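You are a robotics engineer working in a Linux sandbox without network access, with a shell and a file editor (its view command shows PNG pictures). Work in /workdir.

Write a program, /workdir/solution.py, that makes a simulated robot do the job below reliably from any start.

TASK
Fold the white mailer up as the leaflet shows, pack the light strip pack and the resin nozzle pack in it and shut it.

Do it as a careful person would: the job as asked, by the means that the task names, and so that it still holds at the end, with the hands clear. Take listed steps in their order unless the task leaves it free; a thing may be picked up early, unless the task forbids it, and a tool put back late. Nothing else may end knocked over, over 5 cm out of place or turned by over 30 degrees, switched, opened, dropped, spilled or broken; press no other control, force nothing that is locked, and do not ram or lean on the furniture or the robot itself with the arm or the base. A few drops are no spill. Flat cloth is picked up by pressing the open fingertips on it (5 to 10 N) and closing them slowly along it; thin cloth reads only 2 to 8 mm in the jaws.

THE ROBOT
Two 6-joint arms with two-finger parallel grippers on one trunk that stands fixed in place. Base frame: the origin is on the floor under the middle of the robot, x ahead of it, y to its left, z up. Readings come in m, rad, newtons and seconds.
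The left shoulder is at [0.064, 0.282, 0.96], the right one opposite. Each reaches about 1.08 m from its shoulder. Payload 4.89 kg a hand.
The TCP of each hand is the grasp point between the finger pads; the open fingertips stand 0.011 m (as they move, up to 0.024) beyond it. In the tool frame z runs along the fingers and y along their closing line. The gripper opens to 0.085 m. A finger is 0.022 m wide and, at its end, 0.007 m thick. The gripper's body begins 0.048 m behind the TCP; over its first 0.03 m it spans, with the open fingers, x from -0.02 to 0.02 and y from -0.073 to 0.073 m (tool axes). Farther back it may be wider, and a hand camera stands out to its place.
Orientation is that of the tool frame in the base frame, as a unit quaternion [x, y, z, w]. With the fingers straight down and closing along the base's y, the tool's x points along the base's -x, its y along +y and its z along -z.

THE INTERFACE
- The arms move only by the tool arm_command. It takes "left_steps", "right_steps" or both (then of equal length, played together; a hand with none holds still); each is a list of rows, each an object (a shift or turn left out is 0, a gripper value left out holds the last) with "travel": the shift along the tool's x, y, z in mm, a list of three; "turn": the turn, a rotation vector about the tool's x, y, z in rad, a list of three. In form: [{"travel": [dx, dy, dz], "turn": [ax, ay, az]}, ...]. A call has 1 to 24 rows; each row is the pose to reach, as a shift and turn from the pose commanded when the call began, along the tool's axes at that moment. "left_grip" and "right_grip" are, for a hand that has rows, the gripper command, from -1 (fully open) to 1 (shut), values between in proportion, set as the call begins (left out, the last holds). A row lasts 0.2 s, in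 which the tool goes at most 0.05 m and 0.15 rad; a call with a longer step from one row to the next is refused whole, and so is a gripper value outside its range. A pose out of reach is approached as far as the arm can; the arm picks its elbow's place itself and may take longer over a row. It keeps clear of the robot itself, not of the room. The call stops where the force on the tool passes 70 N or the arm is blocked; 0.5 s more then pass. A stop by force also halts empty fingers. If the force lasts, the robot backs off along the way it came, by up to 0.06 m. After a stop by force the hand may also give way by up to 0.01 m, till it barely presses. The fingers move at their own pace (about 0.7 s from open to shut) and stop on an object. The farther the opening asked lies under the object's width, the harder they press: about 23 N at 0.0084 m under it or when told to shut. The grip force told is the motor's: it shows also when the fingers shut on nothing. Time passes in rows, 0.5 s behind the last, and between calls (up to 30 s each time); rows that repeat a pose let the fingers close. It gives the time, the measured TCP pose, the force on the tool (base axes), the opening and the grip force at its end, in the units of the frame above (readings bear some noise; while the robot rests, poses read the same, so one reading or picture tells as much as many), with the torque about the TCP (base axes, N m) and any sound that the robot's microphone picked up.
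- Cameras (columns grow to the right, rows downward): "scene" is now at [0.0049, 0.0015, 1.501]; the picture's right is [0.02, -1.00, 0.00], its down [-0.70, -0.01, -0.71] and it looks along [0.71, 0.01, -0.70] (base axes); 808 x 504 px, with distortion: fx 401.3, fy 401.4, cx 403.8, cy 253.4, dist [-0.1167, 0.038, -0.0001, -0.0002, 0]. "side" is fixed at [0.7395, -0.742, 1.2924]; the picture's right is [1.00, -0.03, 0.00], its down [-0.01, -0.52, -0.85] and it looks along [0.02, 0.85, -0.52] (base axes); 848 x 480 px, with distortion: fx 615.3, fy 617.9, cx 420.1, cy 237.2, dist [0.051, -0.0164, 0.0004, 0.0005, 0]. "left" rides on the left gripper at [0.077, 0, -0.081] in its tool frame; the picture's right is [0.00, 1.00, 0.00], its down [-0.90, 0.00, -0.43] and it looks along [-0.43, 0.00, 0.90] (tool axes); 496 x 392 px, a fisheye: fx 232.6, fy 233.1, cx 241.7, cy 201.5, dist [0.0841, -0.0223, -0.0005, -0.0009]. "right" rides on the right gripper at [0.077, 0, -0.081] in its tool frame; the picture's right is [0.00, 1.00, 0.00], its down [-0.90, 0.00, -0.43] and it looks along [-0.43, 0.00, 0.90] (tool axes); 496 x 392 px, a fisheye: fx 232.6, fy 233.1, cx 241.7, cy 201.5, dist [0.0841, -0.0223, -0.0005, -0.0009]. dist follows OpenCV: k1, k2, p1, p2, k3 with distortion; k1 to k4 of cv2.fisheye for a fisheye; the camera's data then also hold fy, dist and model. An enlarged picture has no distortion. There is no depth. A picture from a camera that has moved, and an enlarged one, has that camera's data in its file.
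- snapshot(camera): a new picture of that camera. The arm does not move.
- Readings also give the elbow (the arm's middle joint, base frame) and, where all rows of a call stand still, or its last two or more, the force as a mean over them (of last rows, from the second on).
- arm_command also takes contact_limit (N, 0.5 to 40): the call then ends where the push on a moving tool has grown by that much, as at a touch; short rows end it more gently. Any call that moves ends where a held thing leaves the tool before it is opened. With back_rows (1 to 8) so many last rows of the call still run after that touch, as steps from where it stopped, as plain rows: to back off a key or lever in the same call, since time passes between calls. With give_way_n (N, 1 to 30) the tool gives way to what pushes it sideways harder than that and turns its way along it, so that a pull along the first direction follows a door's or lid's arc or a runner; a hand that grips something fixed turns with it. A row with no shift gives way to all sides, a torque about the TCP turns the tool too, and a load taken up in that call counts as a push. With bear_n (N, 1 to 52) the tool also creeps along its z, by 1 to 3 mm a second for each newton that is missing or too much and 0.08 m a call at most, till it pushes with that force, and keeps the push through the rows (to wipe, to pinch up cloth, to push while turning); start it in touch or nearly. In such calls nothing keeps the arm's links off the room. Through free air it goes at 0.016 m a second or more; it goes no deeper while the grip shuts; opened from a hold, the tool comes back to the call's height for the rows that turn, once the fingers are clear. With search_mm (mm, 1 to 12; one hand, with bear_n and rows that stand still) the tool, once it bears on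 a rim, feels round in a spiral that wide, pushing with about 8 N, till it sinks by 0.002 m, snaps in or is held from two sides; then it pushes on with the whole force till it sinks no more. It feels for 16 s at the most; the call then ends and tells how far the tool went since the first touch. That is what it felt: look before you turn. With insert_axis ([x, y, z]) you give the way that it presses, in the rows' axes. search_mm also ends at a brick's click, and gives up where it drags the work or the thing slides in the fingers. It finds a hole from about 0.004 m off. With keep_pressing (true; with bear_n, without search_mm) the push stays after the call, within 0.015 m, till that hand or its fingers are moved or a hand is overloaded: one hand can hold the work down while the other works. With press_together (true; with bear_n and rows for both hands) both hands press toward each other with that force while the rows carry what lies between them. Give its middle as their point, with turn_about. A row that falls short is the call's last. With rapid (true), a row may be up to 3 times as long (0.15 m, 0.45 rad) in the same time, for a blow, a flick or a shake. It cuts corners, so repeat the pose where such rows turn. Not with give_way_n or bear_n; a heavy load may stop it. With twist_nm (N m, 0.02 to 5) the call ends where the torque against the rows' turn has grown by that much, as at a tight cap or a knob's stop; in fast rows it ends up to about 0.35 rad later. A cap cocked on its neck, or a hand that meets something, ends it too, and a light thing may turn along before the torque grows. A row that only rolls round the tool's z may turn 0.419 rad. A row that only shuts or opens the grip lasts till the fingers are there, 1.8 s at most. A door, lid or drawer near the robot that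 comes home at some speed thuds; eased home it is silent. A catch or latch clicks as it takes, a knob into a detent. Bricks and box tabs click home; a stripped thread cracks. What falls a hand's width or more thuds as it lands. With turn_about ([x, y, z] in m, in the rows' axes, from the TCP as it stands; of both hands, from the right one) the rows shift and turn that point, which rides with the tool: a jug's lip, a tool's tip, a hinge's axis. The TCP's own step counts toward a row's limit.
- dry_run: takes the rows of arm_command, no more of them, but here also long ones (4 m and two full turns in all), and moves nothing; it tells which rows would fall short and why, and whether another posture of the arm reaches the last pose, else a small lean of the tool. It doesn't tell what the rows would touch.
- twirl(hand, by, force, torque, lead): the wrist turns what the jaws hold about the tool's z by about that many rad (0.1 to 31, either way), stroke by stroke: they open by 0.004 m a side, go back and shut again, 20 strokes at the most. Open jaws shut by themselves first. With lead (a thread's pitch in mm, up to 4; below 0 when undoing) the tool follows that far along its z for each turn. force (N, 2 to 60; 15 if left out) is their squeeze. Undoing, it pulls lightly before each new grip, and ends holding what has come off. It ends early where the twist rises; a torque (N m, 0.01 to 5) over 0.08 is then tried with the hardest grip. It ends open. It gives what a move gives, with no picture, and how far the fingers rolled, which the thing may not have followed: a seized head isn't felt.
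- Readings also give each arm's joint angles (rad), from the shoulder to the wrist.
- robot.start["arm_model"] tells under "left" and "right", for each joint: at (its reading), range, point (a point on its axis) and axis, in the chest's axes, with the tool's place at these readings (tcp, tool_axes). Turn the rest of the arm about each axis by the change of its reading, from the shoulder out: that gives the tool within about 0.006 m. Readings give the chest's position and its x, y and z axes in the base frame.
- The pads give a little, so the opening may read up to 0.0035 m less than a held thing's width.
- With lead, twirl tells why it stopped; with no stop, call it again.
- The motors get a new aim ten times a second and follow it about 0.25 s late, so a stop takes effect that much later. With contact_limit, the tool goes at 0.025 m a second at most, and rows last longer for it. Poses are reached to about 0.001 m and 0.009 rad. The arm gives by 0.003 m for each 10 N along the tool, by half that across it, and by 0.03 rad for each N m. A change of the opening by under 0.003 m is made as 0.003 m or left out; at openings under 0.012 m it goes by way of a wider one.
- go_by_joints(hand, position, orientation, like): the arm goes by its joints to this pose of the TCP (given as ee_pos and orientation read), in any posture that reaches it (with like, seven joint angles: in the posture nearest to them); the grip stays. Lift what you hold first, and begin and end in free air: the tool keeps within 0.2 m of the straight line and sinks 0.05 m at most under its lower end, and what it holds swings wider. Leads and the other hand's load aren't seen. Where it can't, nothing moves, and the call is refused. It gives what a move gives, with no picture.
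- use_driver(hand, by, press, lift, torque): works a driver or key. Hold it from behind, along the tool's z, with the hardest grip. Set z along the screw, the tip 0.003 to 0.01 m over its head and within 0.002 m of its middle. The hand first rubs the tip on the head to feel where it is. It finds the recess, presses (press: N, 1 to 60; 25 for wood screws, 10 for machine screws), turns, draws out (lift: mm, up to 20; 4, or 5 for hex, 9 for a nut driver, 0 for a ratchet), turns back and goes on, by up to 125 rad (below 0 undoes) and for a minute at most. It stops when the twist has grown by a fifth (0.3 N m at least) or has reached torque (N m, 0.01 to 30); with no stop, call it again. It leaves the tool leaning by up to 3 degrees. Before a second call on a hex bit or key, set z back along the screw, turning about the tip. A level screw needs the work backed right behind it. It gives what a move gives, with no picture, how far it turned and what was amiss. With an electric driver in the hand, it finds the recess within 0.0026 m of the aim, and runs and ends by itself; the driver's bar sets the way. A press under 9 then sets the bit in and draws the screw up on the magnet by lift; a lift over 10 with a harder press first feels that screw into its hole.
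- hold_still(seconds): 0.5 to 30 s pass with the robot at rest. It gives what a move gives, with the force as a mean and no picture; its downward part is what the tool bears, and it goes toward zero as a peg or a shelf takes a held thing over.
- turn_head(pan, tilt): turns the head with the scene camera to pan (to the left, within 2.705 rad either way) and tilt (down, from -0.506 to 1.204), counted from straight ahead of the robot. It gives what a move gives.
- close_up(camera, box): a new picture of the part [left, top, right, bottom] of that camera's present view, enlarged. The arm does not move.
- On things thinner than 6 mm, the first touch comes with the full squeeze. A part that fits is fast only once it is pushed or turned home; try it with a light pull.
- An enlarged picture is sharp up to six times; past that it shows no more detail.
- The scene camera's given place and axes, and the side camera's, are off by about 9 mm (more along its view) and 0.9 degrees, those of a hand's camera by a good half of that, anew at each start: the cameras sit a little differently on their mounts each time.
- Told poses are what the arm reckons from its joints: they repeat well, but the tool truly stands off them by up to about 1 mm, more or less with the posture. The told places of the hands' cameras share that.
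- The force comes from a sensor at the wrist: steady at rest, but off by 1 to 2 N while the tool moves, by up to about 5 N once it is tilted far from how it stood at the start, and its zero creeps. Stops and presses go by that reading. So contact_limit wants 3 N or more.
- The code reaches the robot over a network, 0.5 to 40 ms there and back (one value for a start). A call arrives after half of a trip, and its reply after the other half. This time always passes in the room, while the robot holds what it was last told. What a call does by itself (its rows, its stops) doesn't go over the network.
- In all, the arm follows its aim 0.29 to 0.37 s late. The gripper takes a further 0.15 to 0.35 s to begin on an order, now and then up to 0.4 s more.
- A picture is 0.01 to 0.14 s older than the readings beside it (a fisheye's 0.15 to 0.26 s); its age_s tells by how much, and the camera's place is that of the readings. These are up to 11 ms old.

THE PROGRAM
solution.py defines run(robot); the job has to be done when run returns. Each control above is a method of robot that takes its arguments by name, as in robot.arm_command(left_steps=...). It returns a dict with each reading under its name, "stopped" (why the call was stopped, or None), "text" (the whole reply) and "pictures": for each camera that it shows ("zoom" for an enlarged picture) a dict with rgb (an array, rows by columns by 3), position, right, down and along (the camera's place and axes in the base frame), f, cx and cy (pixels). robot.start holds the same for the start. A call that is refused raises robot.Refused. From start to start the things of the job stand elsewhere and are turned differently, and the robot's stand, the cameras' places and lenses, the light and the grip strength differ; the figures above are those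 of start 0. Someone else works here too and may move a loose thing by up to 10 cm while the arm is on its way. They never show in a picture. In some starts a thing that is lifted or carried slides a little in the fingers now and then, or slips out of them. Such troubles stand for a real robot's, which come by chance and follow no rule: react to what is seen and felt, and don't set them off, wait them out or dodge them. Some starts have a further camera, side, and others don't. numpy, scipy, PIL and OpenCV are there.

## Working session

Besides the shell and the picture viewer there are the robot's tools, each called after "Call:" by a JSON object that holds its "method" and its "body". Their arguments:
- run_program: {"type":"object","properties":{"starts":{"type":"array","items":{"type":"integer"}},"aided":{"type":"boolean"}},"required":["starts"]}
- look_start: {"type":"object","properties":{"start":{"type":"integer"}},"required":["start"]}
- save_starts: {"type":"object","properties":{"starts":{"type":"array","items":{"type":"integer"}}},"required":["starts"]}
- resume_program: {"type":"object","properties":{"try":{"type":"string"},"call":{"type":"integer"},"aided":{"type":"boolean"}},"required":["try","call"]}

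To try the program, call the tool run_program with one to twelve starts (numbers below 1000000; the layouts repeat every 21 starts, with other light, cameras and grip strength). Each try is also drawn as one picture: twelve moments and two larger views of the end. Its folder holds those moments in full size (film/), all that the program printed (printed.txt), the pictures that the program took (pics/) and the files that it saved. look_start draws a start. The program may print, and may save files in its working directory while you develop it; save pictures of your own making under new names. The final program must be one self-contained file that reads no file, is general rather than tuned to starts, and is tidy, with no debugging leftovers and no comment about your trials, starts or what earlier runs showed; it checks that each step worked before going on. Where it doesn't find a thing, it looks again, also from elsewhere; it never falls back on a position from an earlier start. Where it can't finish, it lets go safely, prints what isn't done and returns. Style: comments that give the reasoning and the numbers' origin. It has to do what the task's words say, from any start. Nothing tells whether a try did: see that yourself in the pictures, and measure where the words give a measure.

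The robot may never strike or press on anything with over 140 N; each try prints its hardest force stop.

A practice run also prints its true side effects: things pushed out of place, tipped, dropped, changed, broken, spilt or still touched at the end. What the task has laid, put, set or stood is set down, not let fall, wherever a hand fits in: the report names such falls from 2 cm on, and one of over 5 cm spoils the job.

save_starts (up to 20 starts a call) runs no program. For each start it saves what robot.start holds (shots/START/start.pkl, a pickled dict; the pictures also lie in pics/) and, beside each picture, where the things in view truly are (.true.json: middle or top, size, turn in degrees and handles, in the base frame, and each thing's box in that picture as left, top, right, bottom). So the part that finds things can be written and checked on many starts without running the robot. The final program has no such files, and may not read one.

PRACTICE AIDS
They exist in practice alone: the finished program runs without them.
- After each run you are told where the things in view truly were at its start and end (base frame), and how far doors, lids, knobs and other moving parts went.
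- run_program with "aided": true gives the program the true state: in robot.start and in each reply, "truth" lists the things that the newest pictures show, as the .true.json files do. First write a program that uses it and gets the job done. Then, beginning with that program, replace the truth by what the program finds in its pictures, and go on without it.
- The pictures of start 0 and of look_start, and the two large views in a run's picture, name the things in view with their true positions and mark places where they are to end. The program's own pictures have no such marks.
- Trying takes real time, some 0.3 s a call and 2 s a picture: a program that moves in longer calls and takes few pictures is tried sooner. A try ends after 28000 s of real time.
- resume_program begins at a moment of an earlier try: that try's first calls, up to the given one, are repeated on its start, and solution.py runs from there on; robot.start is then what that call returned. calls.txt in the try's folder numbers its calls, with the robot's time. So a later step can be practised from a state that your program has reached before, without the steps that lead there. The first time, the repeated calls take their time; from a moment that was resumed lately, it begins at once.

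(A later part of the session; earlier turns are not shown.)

```bash
cd /workdir && cat src/b_vision.py
```

```text
# ------------------------------------------------------------------------------------------------
# The mailer's shape: measured on enlarged pictures of the flat blank, scaled by its known size.
# u runs to the right, v from the base's middle toward the lid; creases lie in the card's mid-plane.

def panel_table():
    """Each panel's parent, a point on its crease, the crease's axis and its outline when flat."""
    def both_halves(half):
        return half + [(-u, v) for u, v in reversed(half)]

    panels = {
        "base": (None, 54 * V, -U, both_halves([(88.2, -54), (88.2, 54)])),
        "front": ("base", -54 * V, -U, both_halves([(84.8, -113.2), (84.8, -54)])),
        "back": ("base", 54 * V, U, both_halves([(84.8, 54), (84.8, 113.2)])),
        "lid": ("back", 113.2 * V, U, both_halves([(77.1, 113.2), (77.1, 217.5)])),
        "tuck": ("lid", 217.5 * V, U, both_halves([(72.2, 217.5), (72.2, 250), (66.3, 264.4), (52, 270.3)])),
    }
    ear = [(84.8, 57.2), (130.3, 57.3), (134.2, 61.3), (134.2, 94.7), (109.3, 109), (84.8, 111.6)]
    wing = [(77.1, 114.5), (88.7, 118), (100.6, 125.8), (114.5, 141.6), (126.5, 160), (126.5, 193.2), (77.1, 210.3)]
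    for side, hand in HAND.items():
        for name, parent, outline in (
                ("front ear", "front", [(u, -v) for u, v in ear]), ("back ear", "back", ear), ("wing", "lid", wing),
                ("wall", "base", [(88.2, -54), (93, -55.4), (147.1, -55.4), (147.1, 55.4), (93, 55.4), (88.2, 54)]),
                ("top", f"{hand} wall", [(147.1, -51.5), (154.1, -51.5), (154.1, 51.5), (147.1, 51.5)]),
                ("inner", f"{hand} top", [(154.1, -51.5), (210.1, -48.2), (210.1, 48.2), (154.1, 51.5)])):
            panels[f"{hand} {name}"] = (parent, side * outline[0][0] * U, -side * V,
                                        [(side * u, v) for u, v in outline])
    return panels


def sides_of(outline):
    """Start, end and outward normal of each side of a convex outline."""
    start = np.array(outline, float)
    end = np.roll(start, -1, axis=0)
    normal = (end - start) @ [[0, -1], [1, 0]]
    normal *= (np.sign(((start - start.mean(0)) * normal).sum(1)) / np.linalg.norm(normal, axis=1))[:, None]
    return start, end, normal


PANELS = panel_table()
SIDES = [sides_of(panel[3]) for panel in PANELS.values()]


def within(index, points):
    start, _, normal = SIDES[index]
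    return (points[:, :2] @ normal.T < (start * normal).sum(1)).all(1)


def edge_table():
    """Points 4 mm apart along all outlines: panel, place, outward normal and whether the card is cut there."""
    outlines = [(index, 1, sides) for index, sides in enumerate(SIDES)]
    for u in (-81.2, 81.2):
        for v in (-28, 28):
            slot = [(u - 2.25, v - 11.3), (u + 2.25, v - 11.3), (u + 2.25, v + 11.3), (u - 2.25, v + 11.3)]
            outlines.append((0, -1, sides_of(slot)))
    rows = []
    for index, sense, sides in outlines:
        for start, end, normal in zip(*sides):
            count = max(1, int(np.linalg.norm(end - start) / 4))
            rows += [(index, sense, *(start + (end - start) * (k + 0.5) / count), 0, *(sense * normal), 0)
                     for k in range(count)]
    rows = np.array(rows)
    point, outward, slot = rows[:, 2:5], rows[:, 5:8], rows[:, 1] < 0
    crease = np.any([within(index, point + outward) for index in range(len(SIDES))], axis=0)
    return rows[:, 0].astype(int), point, outward, slot | ~crease, slot


EDGE_PANEL, EDGE_POINT, EDGE_OUTWARD, EDGE_CUT, EDGE_SLOT = edge_table()


def carried_by(crease):
    """Which edge points move when this crease is folded."""
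    names = [crease]
    for name, panel in PANELS.items():
        if panel[0] in names:
            names.append(name)
    return np.isin(EDGE_PANEL, [list(PANELS).index(name) for name in names])


class Mailer:
    """The mailer as it stands: the frame of its base, and the degrees by which each crease is folded."""

    def __init__(self, frame, angles):
        placed = {None: (frame.axes, frame.point(Z * CARD / 2))}
        for name, (parent, pivot, axis, _) in PANELS.items():
            axes, origin = placed[parent]
            fold = turn(axis, angles.get(name, 0))
            placed[name] = axes @ fold, origin + axes @ (pivot - fold @ pivot)
        self.axes, self.origins = (np.array([placed[name][k] for name in PANELS]) for k in (0, 1))

    def outlines(self):
        return [origin + sides[0] @ axes[:, :2].T for origin, axes, sides in zip(self.origins, self.axes, SIDES)]

    def edge_points(self, face):
        """The edge points on the inner (face = 1) or outer (-1) face of the card."""
        flat = EDGE_POINT + np.outer(face, Z) * CARD / 2
        return self.origins[EDGE_PANEL] + np.einsum("nij,nj->ni", self.axes[EDGE_PANEL], flat)

    def first_hit(self, eye, points):
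        """How far the sight line through each point runs till it meets card, as a share of the way there."""
        nearest = np.full(len(points), np.inf)
        for index, (origin, axes) in enumerate(zip(self.origins, self.axes)):
            start, way = (eye - origin) @ axes, (points - eye) @ axes
            share = -start[2] / (way[:, 2] + 1e-9)
            # A point that lies buried in this panel is hidden as well.
            share[(np.abs(start[2] + way[:, 2]) < 1) & within(index, start + way)] = 0.998
            nearest = np.where(within(index, start + share[:, None] * way), np.minimum(nearest, share), nearest)
        return nearest

    def edges(self, camera):
        """Where the picture has to step from white card to something darker, and in which direction.

        That is so against the background, and also against other card where the brown cut shows.
        """
        normal = self.axes[EDGE_PANEL, :, 2]
        outward = np.einsum("nij,nj->ni", self.axes[EDGE_PANEL], EDGE_OUTWARD)
        sight = camera.position - self.edge_points(0 * EDGE_PANEL)
        sight /= np.linalg.norm(sight, axis=1)[:, None]
        face = np.sign((normal * sight).sum(1))
        points = self.edge_points(face)
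        cut_shows = EDGE_CUT & ((outward * sight).sum(1) > 0.3)
        along = np.cross(normal, outward)
        across = np.cross(along, sight)
        across *= np.sign((across * (outward - normal * (face * cut_shows)[:, None])).sum(1))[:, None]
        end_on = np.linalg.norm(across, axis=1) < 0.3
        in_view = self.first_hit(camera.position, points) > 0.999
        against_room = np.isinf(self.first_hit(camera.position, points + 3 * across))
        pixels = camera.project(points)
        tangent = camera.project(points + along) - pixels
        step = tangent @ [[0, -1], [1, 0]] / np.linalg.norm(tangent, axis=1)[:, None]
        step *= np.sign(((camera.project(points + across) - pixels) * step).sum(1))[:, None]
        shown = in_view & ~end_on & (cut_shows | against_room | EDGE_SLOT) & camera.shows(pixels)
        return shown, face, pixels, step


# ------------------------------------------------------------------------------------------------
# Seeing

class Camera:
    """A picture and its camera. `error` corrects the mount: three turns (degrees), three shifts (mm)."""

    def __init__(self, picture, error):
        self.picture = picture
        axes = np.column_stack([picture["right"], picture["down"], picture["along"]])
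        self.position = 1000 * np.array(picture["position"]) + axes @ error[3:]
        self.axes = axes @ Rotation.from_rotvec(np.radians(error[:3])).as_matrix()

    def project(self, points):
        x, y, z = np.moveaxis((points - self.position) @ self.axes, -1, 0)
        picture, k = self.picture, self.picture.get("dist", np.zeros(4))
        radius = np.hypot(x, y) + 1e-9
        if picture.get("model") == "fisheye":
            angle = np.arctan2(radius, z)
            scale = angle * np.polyval([k[3], k[2], k[1], k[0], 1], angle ** 2) / radius
        else:
            z = np.maximum(z, 1)
            scale = np.polyval([k[1], k[0], 1], (radius / z) ** 2) / z
        return np.stack([picture["cx"] + picture["f"] * x * scale,
                         picture["cy"] + picture.get("fy", picture["f"]) * y * scale], axis=-1)

    def shows(self, pixels):
        inside = ((pixels > 5) & (pixels < np.array(self.picture["rgb"].shape[1::-1]) - 6)).all(-1)
        if "hands" in self.picture:
            inside &= sample(self.picture["hands"], np.atleast_3d(pixels.T).T).reshape(inside.shape) == 0
        return inside

    def whiteness(self, pixels):
        """The weakest colour channel: high on white card, low on the table and on all that is coloured."""
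        if "white" not in self.picture:
            self.picture["white"] = cv2.GaussianBlur(self.picture["rgb"].min(2).astype("f4"), (0, 0), 0.6)
        return sample(self.picture["white"], pixels)

    def drop_to(self, height, points):
        """Where the sight lines through these points meet a level plane."""
        way = points - self.position
        return self.position + way * ((height - self.position[2]) / way[..., 2:])


def sample(image, pixels):
    return cv2.remap(image, pixels.astype("f4"), None, cv2.INTER_LINEAR, borderMode=cv2.BORDER_REPLICATE)


def plan_grid(low, high, height, cell):
    x, y = np.meshgrid(np.arange(low[0], high[0], cell), np.arange(low[1], high[1], cell), indexing="ij")
    return np.stack([x, y, np.full(x.shape, height)], axis=-1)


def find_steps(camera, pixels, step, reach):
    """The offset (pixels) of the best step from bright to dark across each edge, and its strength (0 to 1)."""
    offsets = np.arange(-reach - 1.5, reach + 1.6, 0.5)
    line = pixels[:, None] + offsets[:, None] * step[:, None]
    # Averaging along the edge evens out the flutes that show in the cut.
    profile = sum(camera.whiteness(line + k * step[:, None, ::-1] * [1, -1]) for k in (-1.5, 0, 1.5)) / 3
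    fall = profile[:, :-4] - profile[:, 4:]
    offsets = offsets[2:-2]
    best = 1 + (fall * (1 - 0.4 * (offsets / offsets[-1]) ** 2))[:, 1:-1].argmax(1)
    before, peak, after = (fall[np.arange(len(fall)), best + k] for k in (-1, 0, 1))
    offset = offsets[best] + np.clip(0.25 * (after - before) / np.maximum(2 * peak - before - after, 1e-3), -0.5, 0.5)
    white = np.percentile(camera.picture["white"], 97)
    return offset, np.clip(peak / (0.12 * white) - 0.5, 0, 1)


def agreement(camera, mailer, part=True, reach=2):
    """How many of the expected edges are in the picture, and how many were expected."""
    shown, _, pixels, step = mailer.edges(camera)
    shown &= part
    return (find_steps(camera, pixels[shown], step[shown], reach)[1].sum(), shown.sum()) if shown.any() else (0, 0)


def fit(scenes, start, spread, reaches):
    """Adjusts parameters till the edges fit. `scenes` turns them into (camera, mailer) pairs.

    `spread` is how far each may be off at the outset; the search narrows through `reaches` (pixels).
    """
    start, spread = np.array(start, float), np.array(spread, float)
    shift = np.zeros(len(start))
    for reach in reaches:
        slopes, misses, strengths = [], [], []
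        nudged = [scenes(start + spread * (shift + 0.01 * row)) for row in np.eye(len(start))]
        for k, (camera, mailer) in enumerate(scenes(start + spread * shift)):
            shown, face, pixels, step = mailer.edges(camera)
            if shown.any():
                offset, strength = find_steps(camera, pixels[shown], step[shown], reach)
                moved = np.array([pairs[k][0].project(pairs[k][1].edge_points(face)) for pairs in nudged]) - pixels
                slopes.append((moved * step).sum(-1).T[shown] / 0.01)
                misses.append(offset)
                strengths.append(strength)
        if not slopes:
            break
        slope, miss, strength = map(np.concatenate, (slopes, misses, strengths))
        change = np.zeros(len(start))
        for scale in np.geomspace(reach, max(0.6, reach / 6), 6):
            # Fingers and shadows make false edges: what does not agree with the rest loses its weight.
            weighted = slope.T * strength / (1 + ((miss - slope @ change) / scale) ** 2) ** 2 / scale ** 2
            change = np.linalg.solve(weighted @ slope + np.eye(len(start)), weighted @ miss - shift)
        shift += change
    return start + spread * shift


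def search_mailer(camera, near, angles, radius, yaws, cell=3):
    """Tries the mailer's silhouette at all places within `radius` of a frame, at each yaw."""
    half = 150
    corner = near.origin[:2] - radius - half * cell
    grid = plan_grid(corner, 2 * near.origin[:2] - corner, near.origin[2], cell)
    plan = camera.whiteness(camera.project(grid))
    best = -np.inf, near
    for yaw in yaws:
        shape = np.zeros((2 * half, 2 * half), "u1")
        for outline in Mailer(Frame(near.origin, yaw), angles).outlines():
            cells = (camera.drop_to(near.origin[2], outline) - near.origin)[:, 1::-1] / cell + half
            cv2.fillConvexPoly(shape, np.round(cells).astype("i4"), 1)
        outside = cv2.dilate(shape, np.ones((13, 13), "u1")) - shape
        inside = shape - cv2.erode(shape, np.ones((13, 13), "u1"))
        contrast = cv2.matchTemplate(plan, (inside / inside.sum() - outside / outside.sum()).astype("f4"), cv2.TM_CCORR)
        if contrast.max() > best[0]:
            row, column = np.unravel_index(contrast.argmax(), contrast.shape)
            best = contrast.max(), Frame(grid[row + half, column + half], yaw)
    return best[1]


def table_grey(camera, blank):
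    """The table's colour in this camera, taken 15 mm outside the flat blank's edges."""
    points = blank.edge_points(0 * EDGE_PANEL) + 15 * EDGE_OUTWARD @ blank.axes[0].T
    pixels = camera.project(points)
    bare = np.isinf(blank.first_hit(camera.position, points)) & camera.shows(pixels)
    return np.median(sample(camera.picture["rgb"], pixels[None, bare])[0], axis=0) + 1.0


class Table:
    """The room to work in (base mm): the table's front and right edges, the mat's edge and the leaflet's foot."""

    def __init__(self, camera, near):
        blank = Mailer(near, {})
        covered = np.zeros(camera.picture["rgb"].shape[:2], "u1")
        for outline in blank.outlines():
            cv2.fillConvexPoly(covered, np.round(camera.project(outline)).astype("i4"), 1)
        covered = cv2.dilate(covered, np.ones((9, 9), "u1"))
        grid = plan_grid(near.origin[:2] - [330, 750], near.origin[:2] + 450, near.origin[2], 1.5)
        x, y, pixels = grid[:, 0, 0], grid[0, :, 1], camera.project(grid)
        seen = camera.shows(pixels) & (sample(covered, pixels) == 0)
        colours = cv2.GaussianBlur(sample(camera.picture["rgb"], pixels).astype("f4") + 1, (5, 1), 0)
        red, green, blue = np.moveaxis(np.log(colours / table_grey(camera, blank)), 2, 0)

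        purple = (seen & (blue - green > 0.25) & (red > green)).sum(0) > 60
        self.left = y[purple].min() if purple.any() else y[-1]
        band = (y < self.left - 15) & (y > self.left - 500)

        # The top is lighter than the table's front face: coming toward the robot, that is the first long step.
        plain = seen & (np.abs(blue - red) < 0.3)
        light = (red + green + blue) / 3
        step = np.clip(light[4:] - light[:-4], 0, 0.4) * (plain[4:] & plain[:-4])
        votes = step[:, band].mean(1) * (x[2:-2] < near.origin[0] + 60)
        if votes.max() < 0.04:
            raise Trouble("the table's front edge is not in view")
        last = np.flatnonzero(votes > 0.6 * votes.max())[-1]
        self.front = x[max(last - 5, 0) + votes[max(last - 5, 0):last + 1].argmax() + 2]

        # To the right of the blank, the table ends at the first change of tint that runs along all of it.
        tint = (blue - red)[np.abs(x - self.front - 180) < 160]
        votes = np.abs(np.median(tint[:, 8:] - tint[:, :-8], axis=0)) * (y[4:-4] < near.origin[1] - 260)
        self.right = y[np.flatnonzero(votes >= min(0.07, votes.max()))[-1] + 2]

        white = (seen & (light > 0.45))[:, band].mean(1) > 0.22
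        self.back = x[white & (x > self.front + 300)].min(initial=x[-1])
        self.corners = np.array([(a, b, near.origin[2]) for a in (self.front, self.back) for b in (self.left, self.right)])

    def carries(self, point):
        return self.front < point[0] < self.back + 30 and self.right - 20 < point[1] < self.left + 60


# The packs are cartons of 84 x 48 x 17 mm.
PACK = np.array([(u, v, z) for u in (-24, 24) for v in (-42, 42) for z in (0, 17)], float)
PACKS = ("light strip pack", "resin nozzle pack")
# The range of hue (degrees) and the least saturation: blue print, orange print and yellow cloth.
COLOURS = {"light strip pack": (200, 232, 0.28), "resin nozzle pack": (10, 34, 0.36), "duster": (38, 62, 0.4)}


def coloured(camera, name, grey):
    """Which pixels have this thing's colour, once the light's cast is taken out with the table's grey."""
    balanced = cv2.GaussianBlur(camera.picture["rgb"] * (grey.mean() / grey), (0, 0), 0.7).astype("f4")
    hue, saturation, value = cv2.split(cv2.cvtColor(balanced, cv2.COLOR_RGB2HSV))
    low, high, least = COLOURS[name]
    return ((hue > low) & (hue < high) & (saturation > least) & (value > 0.3 * grey.mean())).astype("u1")


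def find_packs(camera, name, grey, height):
    """Frames (v along the pack) that fit patches of the pack's colour, each with its misfit in mm."""
    mm_per_pixel = 0.9 * (height - camera.position[2]) / camera.axes[2, 2] / camera.picture["f"]
    # The white label splits the colour in two; 22 mm of closing joins the halves.
    join = np.ones((int(22 / mm_per_pixel) | 1,) * 2, "u1")
    colour = cv2.morphologyEx(coloured(camera, name, grey), cv2.MORPH_OPEN, np.ones((3, 3), "u1"))
    count, labels = cv2.connectedComponents(cv2.morphologyEx(colour, cv2.MORPH_CLOSE, join))
    directions = np.column_stack(cos_sin(np.arange(0, 360, 7.5)))
    found = []
    for label in range(1, count):
        pixels = np.argwhere(labels == label)[:, ::-1]
        if not 1200 < len(pixels) * mm_per_pixel ** 2 < 9000:
            continue
        extent = (pixels @ directions.T).max(0) + 0.5

        def misfit(place):
            corners = camera.project(Frame([*place[:2], height], place[2]).point(PACK))
            return ((corners @ directions.T).max(0) - extent) * mm_per_pixel

        sight = camera.axes @ np.r_[(pixels.mean(0) - [camera.picture["cx"], camera.picture["cy"]]), camera.picture["f"]]
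        middle = camera.drop_to(height + 8, camera.position + sight)
        best = min((least_squares(misfit, [*middle[:2], yaw], loss="soft_l1") for yaw in (0, 45, 90, 135)),
                   key=lambda result: result.cost)
        found.append((np.sqrt(np.mean(best.fun ** 2)), Frame([*best.x[:2], height], best.x[2])))
    return sorted(found, key=lambda pair: pair[0])


class Eyes:
    """Takes the pictures, and keeps what is known of how the two cameras in use sit on their mounts."""

    def __init__(self, hands):
        self.hands = hands
        self.errors = {"scene": np.zeros(6), "right": np.zeros(6)}
        self.greys = {}
        self.wide = None

    def shot(self, name):
        picture = self.hands.robot.snapshot(camera=name)["pictures"][name]
        if name == "scene":
            self.wide = picture
        return Camera(picture, self.errors[name])

    def zoom(self, points):
        """An enlarged scene picture of these points, with the parts marked that the hands hide."""
        pixels = Camera(self.wide, self.errors["scene"]).project(points)
        size = np.array(self.wide["rgb"].shape[1::-1])
        # 14 pixels of margin are 35 mm on the table; enlarging past six times shows nothing more.
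        half = size / 2 * np.clip(((np.ptp(pixels, axis=0) + 28) / size).max(), 1 / 6, 1)
        middle = np.clip((pixels.min(0) + pixels.max(0)) / 2, half, size - half)
        box = [int(edge) for edge in np.r_[middle - half, middle + half]]
        picture = self.hands.robot.close_up(camera="scene", box=box)["pictures"]["zoom"]
        camera = Camera(picture, self.errors["scene"])
        picture["hands"] = np.zeros(picture["rgb"].shape[:2], "u1")
        for side in HAND:
            point, axes = self.hands.pose(side)
            span = self.hands.opening(side) / 2 + 13
            # Fingers, linkage, body and hand camera are taken as blocks, the arm as a chain of balls.
            for x, y, z in (((-12, 12), span, (24, -20)), ((-22, 22), 70, (-20, -100)),
                            ((-55, 42), 42, (-90, -190)), ((60, 100), 16, (-80, -118))):
                corners = [(a, b, c) for a in x for b in (-y, y) for c in z]
                hull = cv2.convexHull(camera.project(point + corners @ axes.T).clip(-3000, 3000).astype("i4"))
                cv2.fillConvexPoly(picture["hands"], hull, 255)
            for centre in self.hands.arm(side):
                depth = (centre - camera.position) @ camera.axes[:, 2]
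                if depth > 150:
                    cv2.circle(picture["hands"], camera.project(centre).astype(int).tolist(),
                               int(60 / depth * picture["f"]), 255, -1)
        return camera


def track(camera, box, folds, creases):
    """Fits the mailer's place and folds, beginning with the last ones. `creases` may have moved far.

    Returns the share of the expected edges that the picture bears out, the place and the folds.
    """
    def refine(box, folds, names, spread, reaches):
        def state(x):
            return Frame([*x[:2], box.origin[2]], x[2]), {**folds, **dict(zip(names, x[3:]))}

        start = [*box.origin[:2], box.yaw, *(folds[name] for name in names)]
        return state(fit(lambda x: [(camera, Mailer(*state(x)))], start, spread + [1.5] * len(names), reaches))

    box, folds = refine(box, folds, [], [6, 6, 3], (16, 12, 8, 4))
    for crease in creases:
        def score(angle):
            found, expected = agreement(camera, Mailer(box, {**folds, crease: angle}), carried_by(crease), 3)
            # Without clear evidence, as behind a hand, the crease stays where it was expected.
            return found - 0.4 * expected - np.interp(abs(angle - folds[crease]), (0, 10, 25, 170), (0, 0.3, 5, 8))

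        folds = {**folds, crease: max(np.arange(-40, 131, 2.0), key=score)}
    box, folds = refine(box, folds, list(folds), [2, 2, 1], (8, 6, 4, 3, 2))
    found, expected = agreement(camera, Mailer(box, folds))
    return found / max(expected, 60), box, folds
```

```bash
cd /workdir && cat src/c_bench.py
```

```text
# ------------------------------------------------------------------------------------------------
# Looking, holding and shifting

SHOULDER = {RIGHT: np.array([60, -420, 0]), LEFT: np.array([60, 420, 0])}
SQUARE = Frame([0, 0, 0], -90)
# No point of the flat blank lies farther than 230 mm from this one.
BLANK_MIDDLE = np.array([0, 46, 0])


def from_shoulder(side, point):
    return (point - SHOULDER[side]) * [1, 1, 0]


class Bench:
    """What is known of the scene, and the plain moves. These are given in the mailer's frame,
    with u counting toward the side of the hand that moves."""

    def __init__(self, robot):
        self.hands = Hands(robot)
        self.eyes = Eyes(self.hands)
        self.box = SQUARE
        self.folds = dict.fromkeys(list(PANELS)[1:], 0.0)
        self.unsure = set()
        self.table = None

    # ---- moving

    def go(self, side, *poses, opening=None, **options):
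        way = [self.box.pose(pose, side) for pose in poses] or [self.hands.aim[side]]
        return self.hands.move({side: way}, None if opening is None else {side: opening}, **options)

    def here(self, side, shift=(0, 0, 0)):
        point, axes = self.box.local_pose(self.hands.aim[side], side)
        return point + shift, axes

    def over(self, side, place, height):
        """The pose with the fingertips this high over a place on the table (base frame), the hand facing ahead."""
        frame = Frame([*place[:2], self.box.origin[2]], -90)
        return self.box.local_pose(frame.pose(tips_at(height * Z, attitude(back=-15), 40), side), side)

    def bear(self, side, force, *poses, **options):
        down = self.hands.aim[side][1].T @ -Z
        self.go(side, *poses, bear_n=force, insert_axis=down.tolist(), **options)

    def travel(self, side, pose, opening, height=200):
        """Up, across and down again."""
        start = self.here(side)
        way = [(np.array([p[0], p[1], max(p[2], height)]), r) for p, r in (start, pose)]
        if start[0][2] < height - 1:
            self.go(side, way[0])
        # The wrist cannot turn through its back: a wide turn goes by way of the camera facing the robot.
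        if np.linalg.norm(rotvec(start[1].T @ pose[1])) > np.radians(120):
            way.insert(1, ((way[0][0] + way[1][0]) / 2, self.over(side, Z, 0)[1]))
        self.go(side, *way[1:], pose, opening=opening, still=1)

    def open_jaws(self, side, opening):
        """Opens a hand that was under load, and takes where it then stands as its aim."""
        self.go(side, opening=opening, still=4)
        self.hands.aim[side] = self.hands.pose(side)

    def park(self, *sides):
        """Beside the work and out of the scene camera's view, above all that stands on the table."""
        ways = {side: [SQUARE.pose((np.array([490, 540, 990]), attitude()), side)] for side in sides}
        self.hands.move({side: way for side, way in ways.items()
                         if np.linalg.norm(way[0][0] - self.hands.aim[side][0]) > 2})

    def press(self, side, force, depth=18):
        if not self.go(side, self.here(side, (0, 0, -depth)), step=3, contact_limit=6):
            raise Trouble("the holding hand found nothing to press on")
        self.bear(side, force, still=8, keep_pressing=True)
        self.touched(self.hands.pose(side), self.hands.opening(side))  #dev

    def hold(self, side, u, v, axes, opening, force, height=150):
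        """Presses the card on the table with both fingertips, and keeps pressing."""
        self.travel(side, tips_at((u, v, 75), axes, opening), opening, height)
        before = self.box
        self.look()
        if not self.box.near(before, 10, 5):
            raise Trouble("the mailer has been moved")
        self.go(side, tips_at((u, v, 12), axes, opening), step=20)
        self.press(side, force)

    def let_go(self, side, *shifts):
        """Lifts a hand that has pressed. Its aim lay below where it stood, so it is read anew in free air."""
        self.go(side, self.here(side, (0, 0, 35)), step=10, still=1)
        self.hands.aim[side] = self.hands.pose(side)
        if shifts:
            self.go(side, *[self.here(side, shift) for shift in shifts])

    def withdraw(self):
        """From wherever they are, the hands put down what they hold, let go and back out along their fingers."""
        hands = self.hands
        hands.aim = {side: hands.pose(side) for side in HAND}
        if hands.carrying and hands.read(RIGHT, "grip_force") > 1:
            with suppress(Trouble):
                self.set_down()
        hands.carrying = False
        # The hand that holds the card down goes last, or the other would push the mailer away.
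        for side in sorted(HAND, key=lambda side: hands.force(side)[2]):
            with suppress(Trouble):
                self.open_jaws(side, min(hands.opening(side) + 16, 85))
                point, axes = self.here(side)
                if point[0] < 400:
                    point = point - 70 * axes[:, 2]
                    self.go(side, (point, axes), (np.r_[point[:2], max(point[2], 200)], axes), step=20)
        with suppress(Trouble):
            self.park(*HAND)

    # ---- looking

    def look(self, *creases):
        """Finds the mailer anew, and the angles of the creases named and of those bent since the last look."""
        creases = [crease for crease in self.folds if crease in creases or crease in self.unsure]
        box, results = self.box, []
        for reach, swing in ((0, 0), (150, 45), (200, 180)):
            if reach:
                yaws = self.box.yaw + np.arange(-swing, swing, 5)
                box = search_mailer(self.eyes.shot("scene"), self.box, self.folds, reach, yaws)
            camera = self.eyes.zoom(np.vstack(Mailer(box, self.folds).outlines()))
            results.append(track(camera, box, self.folds, creases))
            if results[-1][0] < 0.8 and not self.flat():
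                results.append(track(camera, box, self.folds, ["front", "back", "lid", *creases]))
            if results[-1][0] < 0.8 and 5 < self.folds["back"] < 50:
                # Half creased, the blank may have tipped over on its lid, with the base in the air.
                results.append(track(camera, box, {**self.folds, "base": self.folds["back"]}, creases))
            share, found, folds = max(results, key=lambda result: result[0])
            self.seen(camera, creases, found, folds, share)  #dev
            if share > 0.8:
                break
        # The blank fits two thirds of its edges even when taken end for end: a weak fit counts only as the best of all.
        if share < 0.6:
            raise Trouble("the mailer is not to be seen")
        self.box, self.folds, self.unsure = found, {crease: folds[crease] for crease in self.folds}, set()

    def expect(self, folds):
        """Notes where creases should come to rest. The next look measures them."""
        self.folds.update(folds)
        self.unsure.update(folds)

    def flat(self):
        return self.folds["front"] < 20 and self.folds["back"] < 8

    def find_blank(self):
        """A first, rough place for the blank: on a table of the usual height, where the head looks or beside it."""
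        pan, tilt = self.hands.reply["head pan, tilt"]
        for aside in (0, 0.4, -0.4):
            if aside:
                self.hands.robot.turn_head(pan=pan + aside, tilt=tilt)
            camera = self.eyes.shot("scene")
            centre = camera.drop_to(730, camera.position + camera.axes[:, 2])
            box = search_mailer(camera, Frame(centre, 0), {}, 350, range(0, 360, 5))
            share, self.box, _ = track(self.eyes.zoom(np.vstack(Mailer(box, {}).outlines())), box, {}, [])
            if share > 0.5:
                return
        raise Trouble("the flat mailer is not to be seen")

    def calibrate(self):
        """Fits the blank's place and both cameras' mounts to three views of the hand's camera and one of the head's.

        The hand's views lie far apart and are turned against each other, so that an error of
        its mount shows as a disagreement between them, not as a shift of the blank.
        """
        middle = self.box.point(BLANK_MIDDLE)
        over = Frame([min(middle[0], 800), min(middle[1], 30), middle[2]], -90)
        first = self.eyes.zoom(np.vstack(Mailer(self.box, {}).outlines()))
        pictures = []
        for place, axes in (((130, -30, 170), attitude(out=20, back=-10, spin=80)),
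                            ((-60, -30, 180), attitude(back=-10, spin=-80)), ((0, -90, 170), attitude(back=-15))):
            self.travel(RIGHT, self.box.local_pose(over.pose((np.array(place), axes), RIGHT), RIGHT), 85, 0)
            self.go(RIGHT, still=1)
            pictures.append(self.eyes.shot("right").picture)
        self.park(RIGHT)
        before = self.box
        self.look()
        if not self.box.near(before, 3, 1):
            raise Trouble("the mailer has been moved")
        rough = search_mailer(Camera(pictures[-1], self.eyes.errors["right"]), self.box, {}, 45,
                              self.box.yaw + np.arange(-4, 5, 2), cell=2)
        scene_error = self.eyes.errors["scene"] + np.r_[0, 0, 0, (rough.origin - self.box.origin) @ first.axes]

        def scenes(x):
            blank = Mailer(Frame(x[:3], x[3]), {})
            return [(Camera(picture, x[4:10]), blank) for picture in pictures] + [(Camera(first.picture, x[10:]), blank)]

        spread = [10, 10, 15, 3] + [0.5] * 3 + [4] * 3 + [0.9] * 3 + [12] * 3
        x = fit(scenes, np.r_[rough.origin, rough.yaw, self.eyes.errors["right"], scene_error], spread,
                (14, 14, 8, 5, 3, 2, 2))
        self.calibrated(pictures, first, x, scenes)  #dev
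        if any(found < 0.5 * expected for found, expected in (agreement(*pair) for pair in scenes(x))):
            raise Trouble("the cameras do not agree on the blank's place")
        self.box = Frame(x[:3], x[3])
        self.eyes.errors = {"right": x[4:10], "scene": x[10:]}
        if not self.eyes.greys:
            self.eyes.greys = {"right": table_grey(*scenes(x)[2]), "scene": table_grey(*scenes(x)[3])}

    # ---- shifting the mailer

    def grip_point(self):
        return BLANK_MIDDLE if self.flat() else -3 * V

    def ways_to(self, goal):
        """Three ways, as rows of x, y, z (of the grip point) and yaw: to where it can turn, the turn, and the rest.

        On the spot, the table holds the wide card against turning better than two fingertips turn it.
        Once the card slides, little of that friction is left: so it is turned while it goes in circles.
        """
        def line(a, b):
            return np.linspace(a, b, 2 + int(np.linalg.norm((b - a)[:2]) / 20))

        swing = wrap(goal.yaw - self.box.yaw)
        start = np.r_[self.box.point(self.grip_point()), self.box.yaw]
        end = goal.point(self.grip_point())
        pivot = start.copy()
        if self.flat() and (abs(swing) > 10 or start[1] > end[1] + 30):
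            # Here the blank is off the mat, the table carries it all round, and the leaflet's foot is out of its way.
            pivot[:2] = min(self.table.front + 185, self.table.back - 280, 830), end[1]
        circles = int(np.ceil((abs(swing) - 0.7) / 12))
        turning = [pivot]
        for t in np.linspace(0, 1, 12 * circles + 1)[1:]:
            c, s = cos_sin(135 + 360 * circles * t)
            turning.append(pivot + [14 + 20 * c, -14 + 20 * s, 0, swing * t])
        return line(start, pivot), np.array(turning), line(turning[-1], np.r_[end, turning[-1][3]])

    def frame_at(self, row):
        return Frame(row[:3] - turn(Z, row[3]) @ self.grip_point(), row[3])

    def drag(self, side, way):
        """Slides the mailer under two fingertips: rubber grips the card better than the card grips the table."""
        # The wrist has room for 84 degrees of the card's turn, half on each side of straight ahead.
        way = way[np.abs(way[:, 3] - way[0, 3]) <= 84]
        # The pads creep: the card follows by 94 % of the way and two thirds of the turn. The arm gives by 2 mm.
        hand_way = way[0] + (way - way[0]) * [1.06, 1.06, 1, 1.5]
        hand_way[-1, :2] += 2 * unit(way[-1, :2] - way[-2, :2])
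        axes = turn(Z, side * wrap(-90 - (hand_way[0, 3] + hand_way[-1, 3]) / 2)) @ attitude(back=-15)
        self.hold(side, 0, self.grip_point()[1], axes, 85 if self.flat() else 50, 14, height=110)
        pose = self.here(side)
        self.bear(side, 14, *[self.box.local_pose(self.frame_at(row).pose(pose, side), side) for row in hand_way],
                  step=13, still=3)
        self.box = self.frame_at(way[-1])
        self.let_go(side, (0, 0, 70))
        self.park(side)

    def duster_on_blank(self):
        """If the duster lies on the flat blank: a place beside the blank where it can be held."""
        middle = self.box.point(BLANK_MIDDLE)
        camera = self.eyes.zoom(middle + [(250, -50, 0), (-250, -50, 0), (250, 400, 0), (-250, 400, 0)])
        grid = plan_grid(middle - 400, middle + 400, middle[2] + 12, 5)
        pixels = camera.project(grid)
        cloth = sample(coloured(camera, "duster", self.eyes.greys["scene"]), pixels) * camera.shows(pixels)
        gap = cKDTree(self.box.point(EDGE_POINT[EDGE_CUT])[:, :2]).query(grid[..., :2])[0]
        touch = grid[(cv2.erode(cloth, np.ones((3, 3), "u1")) > 0) & (gap < 4)]
        places = grid[(cv2.erode(cloth, np.ones((9, 9), "u1")) > 0) & (gap > 40)]
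        if len(touch) and len(places):
            return places[np.linalg.norm(places - touch.mean(0), axis=1).argmin()]
        return None

    def bring_to(self, x, y):
        """Squares the mailer to the table, with its base's middle at this place."""
        goal = Frame([x, y, self.box.origin[2]], -90)
        for _ in range(12):
            self.look()
            off, swing = goal.local(self.box.origin), abs(wrap(self.box.yaw - goal.yaw))
            if abs(off[0]) < 10 and abs(off[1]) < 3 and swing < 1.2:
                return
            self.park(*HAND)
            ways = self.ways_to(goal)
            if self.clear_packs(list(map(self.frame_at, np.vstack(ways)))):
                continue
            duster = self.duster_on_blank() if len(ways[0]) > 2 else None
            if duster is not None:
                # The duster would come along: it is held in its place while the blank is drawn out.
                self.travel(LEFT, self.over(LEFT, duster, 45), 30)
                self.press(LEFT, 20, depth=52)
                self.drag(RIGHT, ways[0])
                self.let_go(LEFT, (0, 0, 70))
                self.park(LEFT)
            else:
                # How far a wide turn came out has to be seen before the mailer goes near the edge.
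                self.drag(LEFT if ways[0][0, 1] > 150 else RIGHT, np.vstack(ways[:2] if swing > 10 else ways))
        raise Trouble("the mailer does not follow the hand")

    # ---- handling the packs

    def find_pack(self, name):
        """The pack's frame, v along it. The head looks first, then the hand from above."""
        height = self.box.origin[2]
        for misfit, pack in find_packs(self.eyes.zoom(self.table.corners), name, self.eyes.greys["scene"], height):
            if misfit < 3 and self.table.carries(pack.origin):
                return pack
        for ahead in (100, 280):
            self.travel(RIGHT, self.over(RIGHT, (min(self.table.front + ahead, 900), self.table.right + 170), 180), 85)
            pack = self.pack_under_hand(name, height)
            if pack and self.table.carries(pack.origin):
                return pack
        raise Trouble(f"the {name} is not to be seen")

    def pack_under_hand(self, name, height):
        self.go(RIGHT, still=1)
        camera = self.eyes.shot("right")
        found = find_packs(camera, name, self.eyes.greys["right"], height)
        self.pack_seen(camera, name, height, found)  #dev
        return found[0][1] if found and found[0][0] < 3 else None

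    def over_pack(self, pack, z):
        """The pose with the fingertips z above the pack's underside.

        The hand leans 15 degrees along the pack, as it must in the box to clear the lid. An upright
        hand reaches 900 mm, and 4.7 mm more for each degree that it leans: far off it leans sideways, too.
        """
        outward = from_shoulder(RIGHT, pack.origin)
        across, along, _ = unit(outward) @ pack.axes
        lacking = np.linalg.norm(outward) - 875 - 4.7 * 15 * along
        out = -np.sign(across) * np.clip(lacking / 4.7 / max(abs(across), 0.3), 0, 10)
        return self.box.local_pose(pack.pose(tips_at((0, 3, z), attitude(out=out, back=-15), 48), RIGHT), RIGHT)

    def pick(self, name, pack):
        outward = from_shoulder(RIGHT, pack.origin)
        yaw = np.degrees(np.arctan2(outward[1], outward[0])) - 90
        for _ in range(3):
            aimed = Frame(pack.origin, yaw + wrap(pack.yaw - yaw, 180))
            self.travel(RIGHT, self.over_pack(aimed, 65), 66, height=110)
            # The hand's own picture is the more exact, and shows whether the pack is still there.
            pack = self.pack_under_hand(name, aimed.origin[2])
            if pack is None:
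                raise Trouble(f"the {name} is not where it was")
            pack = Frame(pack.origin, aimed.yaw + wrap(pack.yaw - aimed.yaw, 180))
            if pack.near(aimed, 12, 10):
                break
        else:
            raise Trouble(f"the {name} does not stay in its place")
        self.go(RIGHT, self.over_pack(pack, 28), step=15)
        if self.go(RIGHT, self.over_pack(pack, 9), step=4, contact_limit=7):
            raise Trouble(f"the fingers find no room beside the {name}")
        # 2 mm under the carton's width gives about 4 N: enough to carry it, too little to dent it.
        self.go(RIGHT, opening=46, still=6)
        self.log('grip %.1f %.1f' % (self.hands.opening(RIGHT), self.hands.read(RIGHT, 'grip_force')))  #dev
        if self.hands.read(RIGHT, "grip_force") < 1.5:
            raise Trouble(f"the {name} is not in the jaws")
        self.hands.carrying = True
        self.carry(self.here(RIGHT, (0, 0, 24)), step=8)

    def carry(self, *poses, step=20):
        self.go(RIGHT, *poses, step=step)
        if self.hands.read(RIGHT, "grip_force") < 1:
            raise Trouble("the pack has slipped out of the jaws")

    def set_down(self):
        """Lowers the pack till it stands on something, and lets go. A touch high up has to be felt twice."""
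        point, axes = self.here(RIGHT)
        lowest = np.r_[point[:2], 6 + tip_depth(48) * -axes[2, 2]], axes
        for _ in range(2):
            if not self.go(RIGHT, lowest, step=4, contact_limit=5) or self.here(RIGHT)[0][2] < lowest[0][2] + 8:
                break
        self.hands.carrying = False
        self.go(RIGHT, opening=54, still=4)
        self.go(RIGHT, (np.r_[point[:2], 110], axes), step=12)

    def clear_packs(self, way):
        """Moves a pack to the right that lies in the flat blank's way or under the working hands. True if it did."""
        if not self.flat():
            return False
        goal = way[-1]
        swept = cKDTree(np.vstack([frame.point(EDGE_POINT[EDGE_CUT]) for frame in way]))

        def room(pack):
            """The side flap ends at u = 213 mm, and a hand that leans outward needs 25 mm more."""
            rim = pack.point(np.vstack([PACK[::2], PACK[::2] * [1, 0, 0]]))
            return min(swept.query(rim)[0].min() - 20, goal.local(rim)[:, 0].min() - 238)

        packs = {name: self.find_pack(name) for name in PACKS}
        in_way = [name for name in packs if room(packs[name]) < 0]
        if not in_way:
            return False
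        name = max(in_way, key=lambda name: goal.local(packs[name].origin)[0])
        pack, (other,) = packs.pop(name), packs.values()
        spots = [Frame(goal.point((u, v, 0)), -90) for u in range(280, 380, 10) for v in range(50, 300, 10)]
        spots = [spot for spot in spots if spot.origin[1] > self.table.right + 45 and room(spot) > 12
                 and not spot.near(other, 115, 360) and np.linalg.norm(from_shoulder(RIGHT, spot.origin)) < 900]
        if not spots:
            raise Trouble(f"there is no free place for the {name}")
        spot = min(spots, key=lambda spot: np.linalg.norm(spot.origin - pack.origin))
        self.pick(name, pack)
        self.carry(self.over_pack(spot, 33))
        self.set_down()
        self.park(RIGHT)
        return True
```

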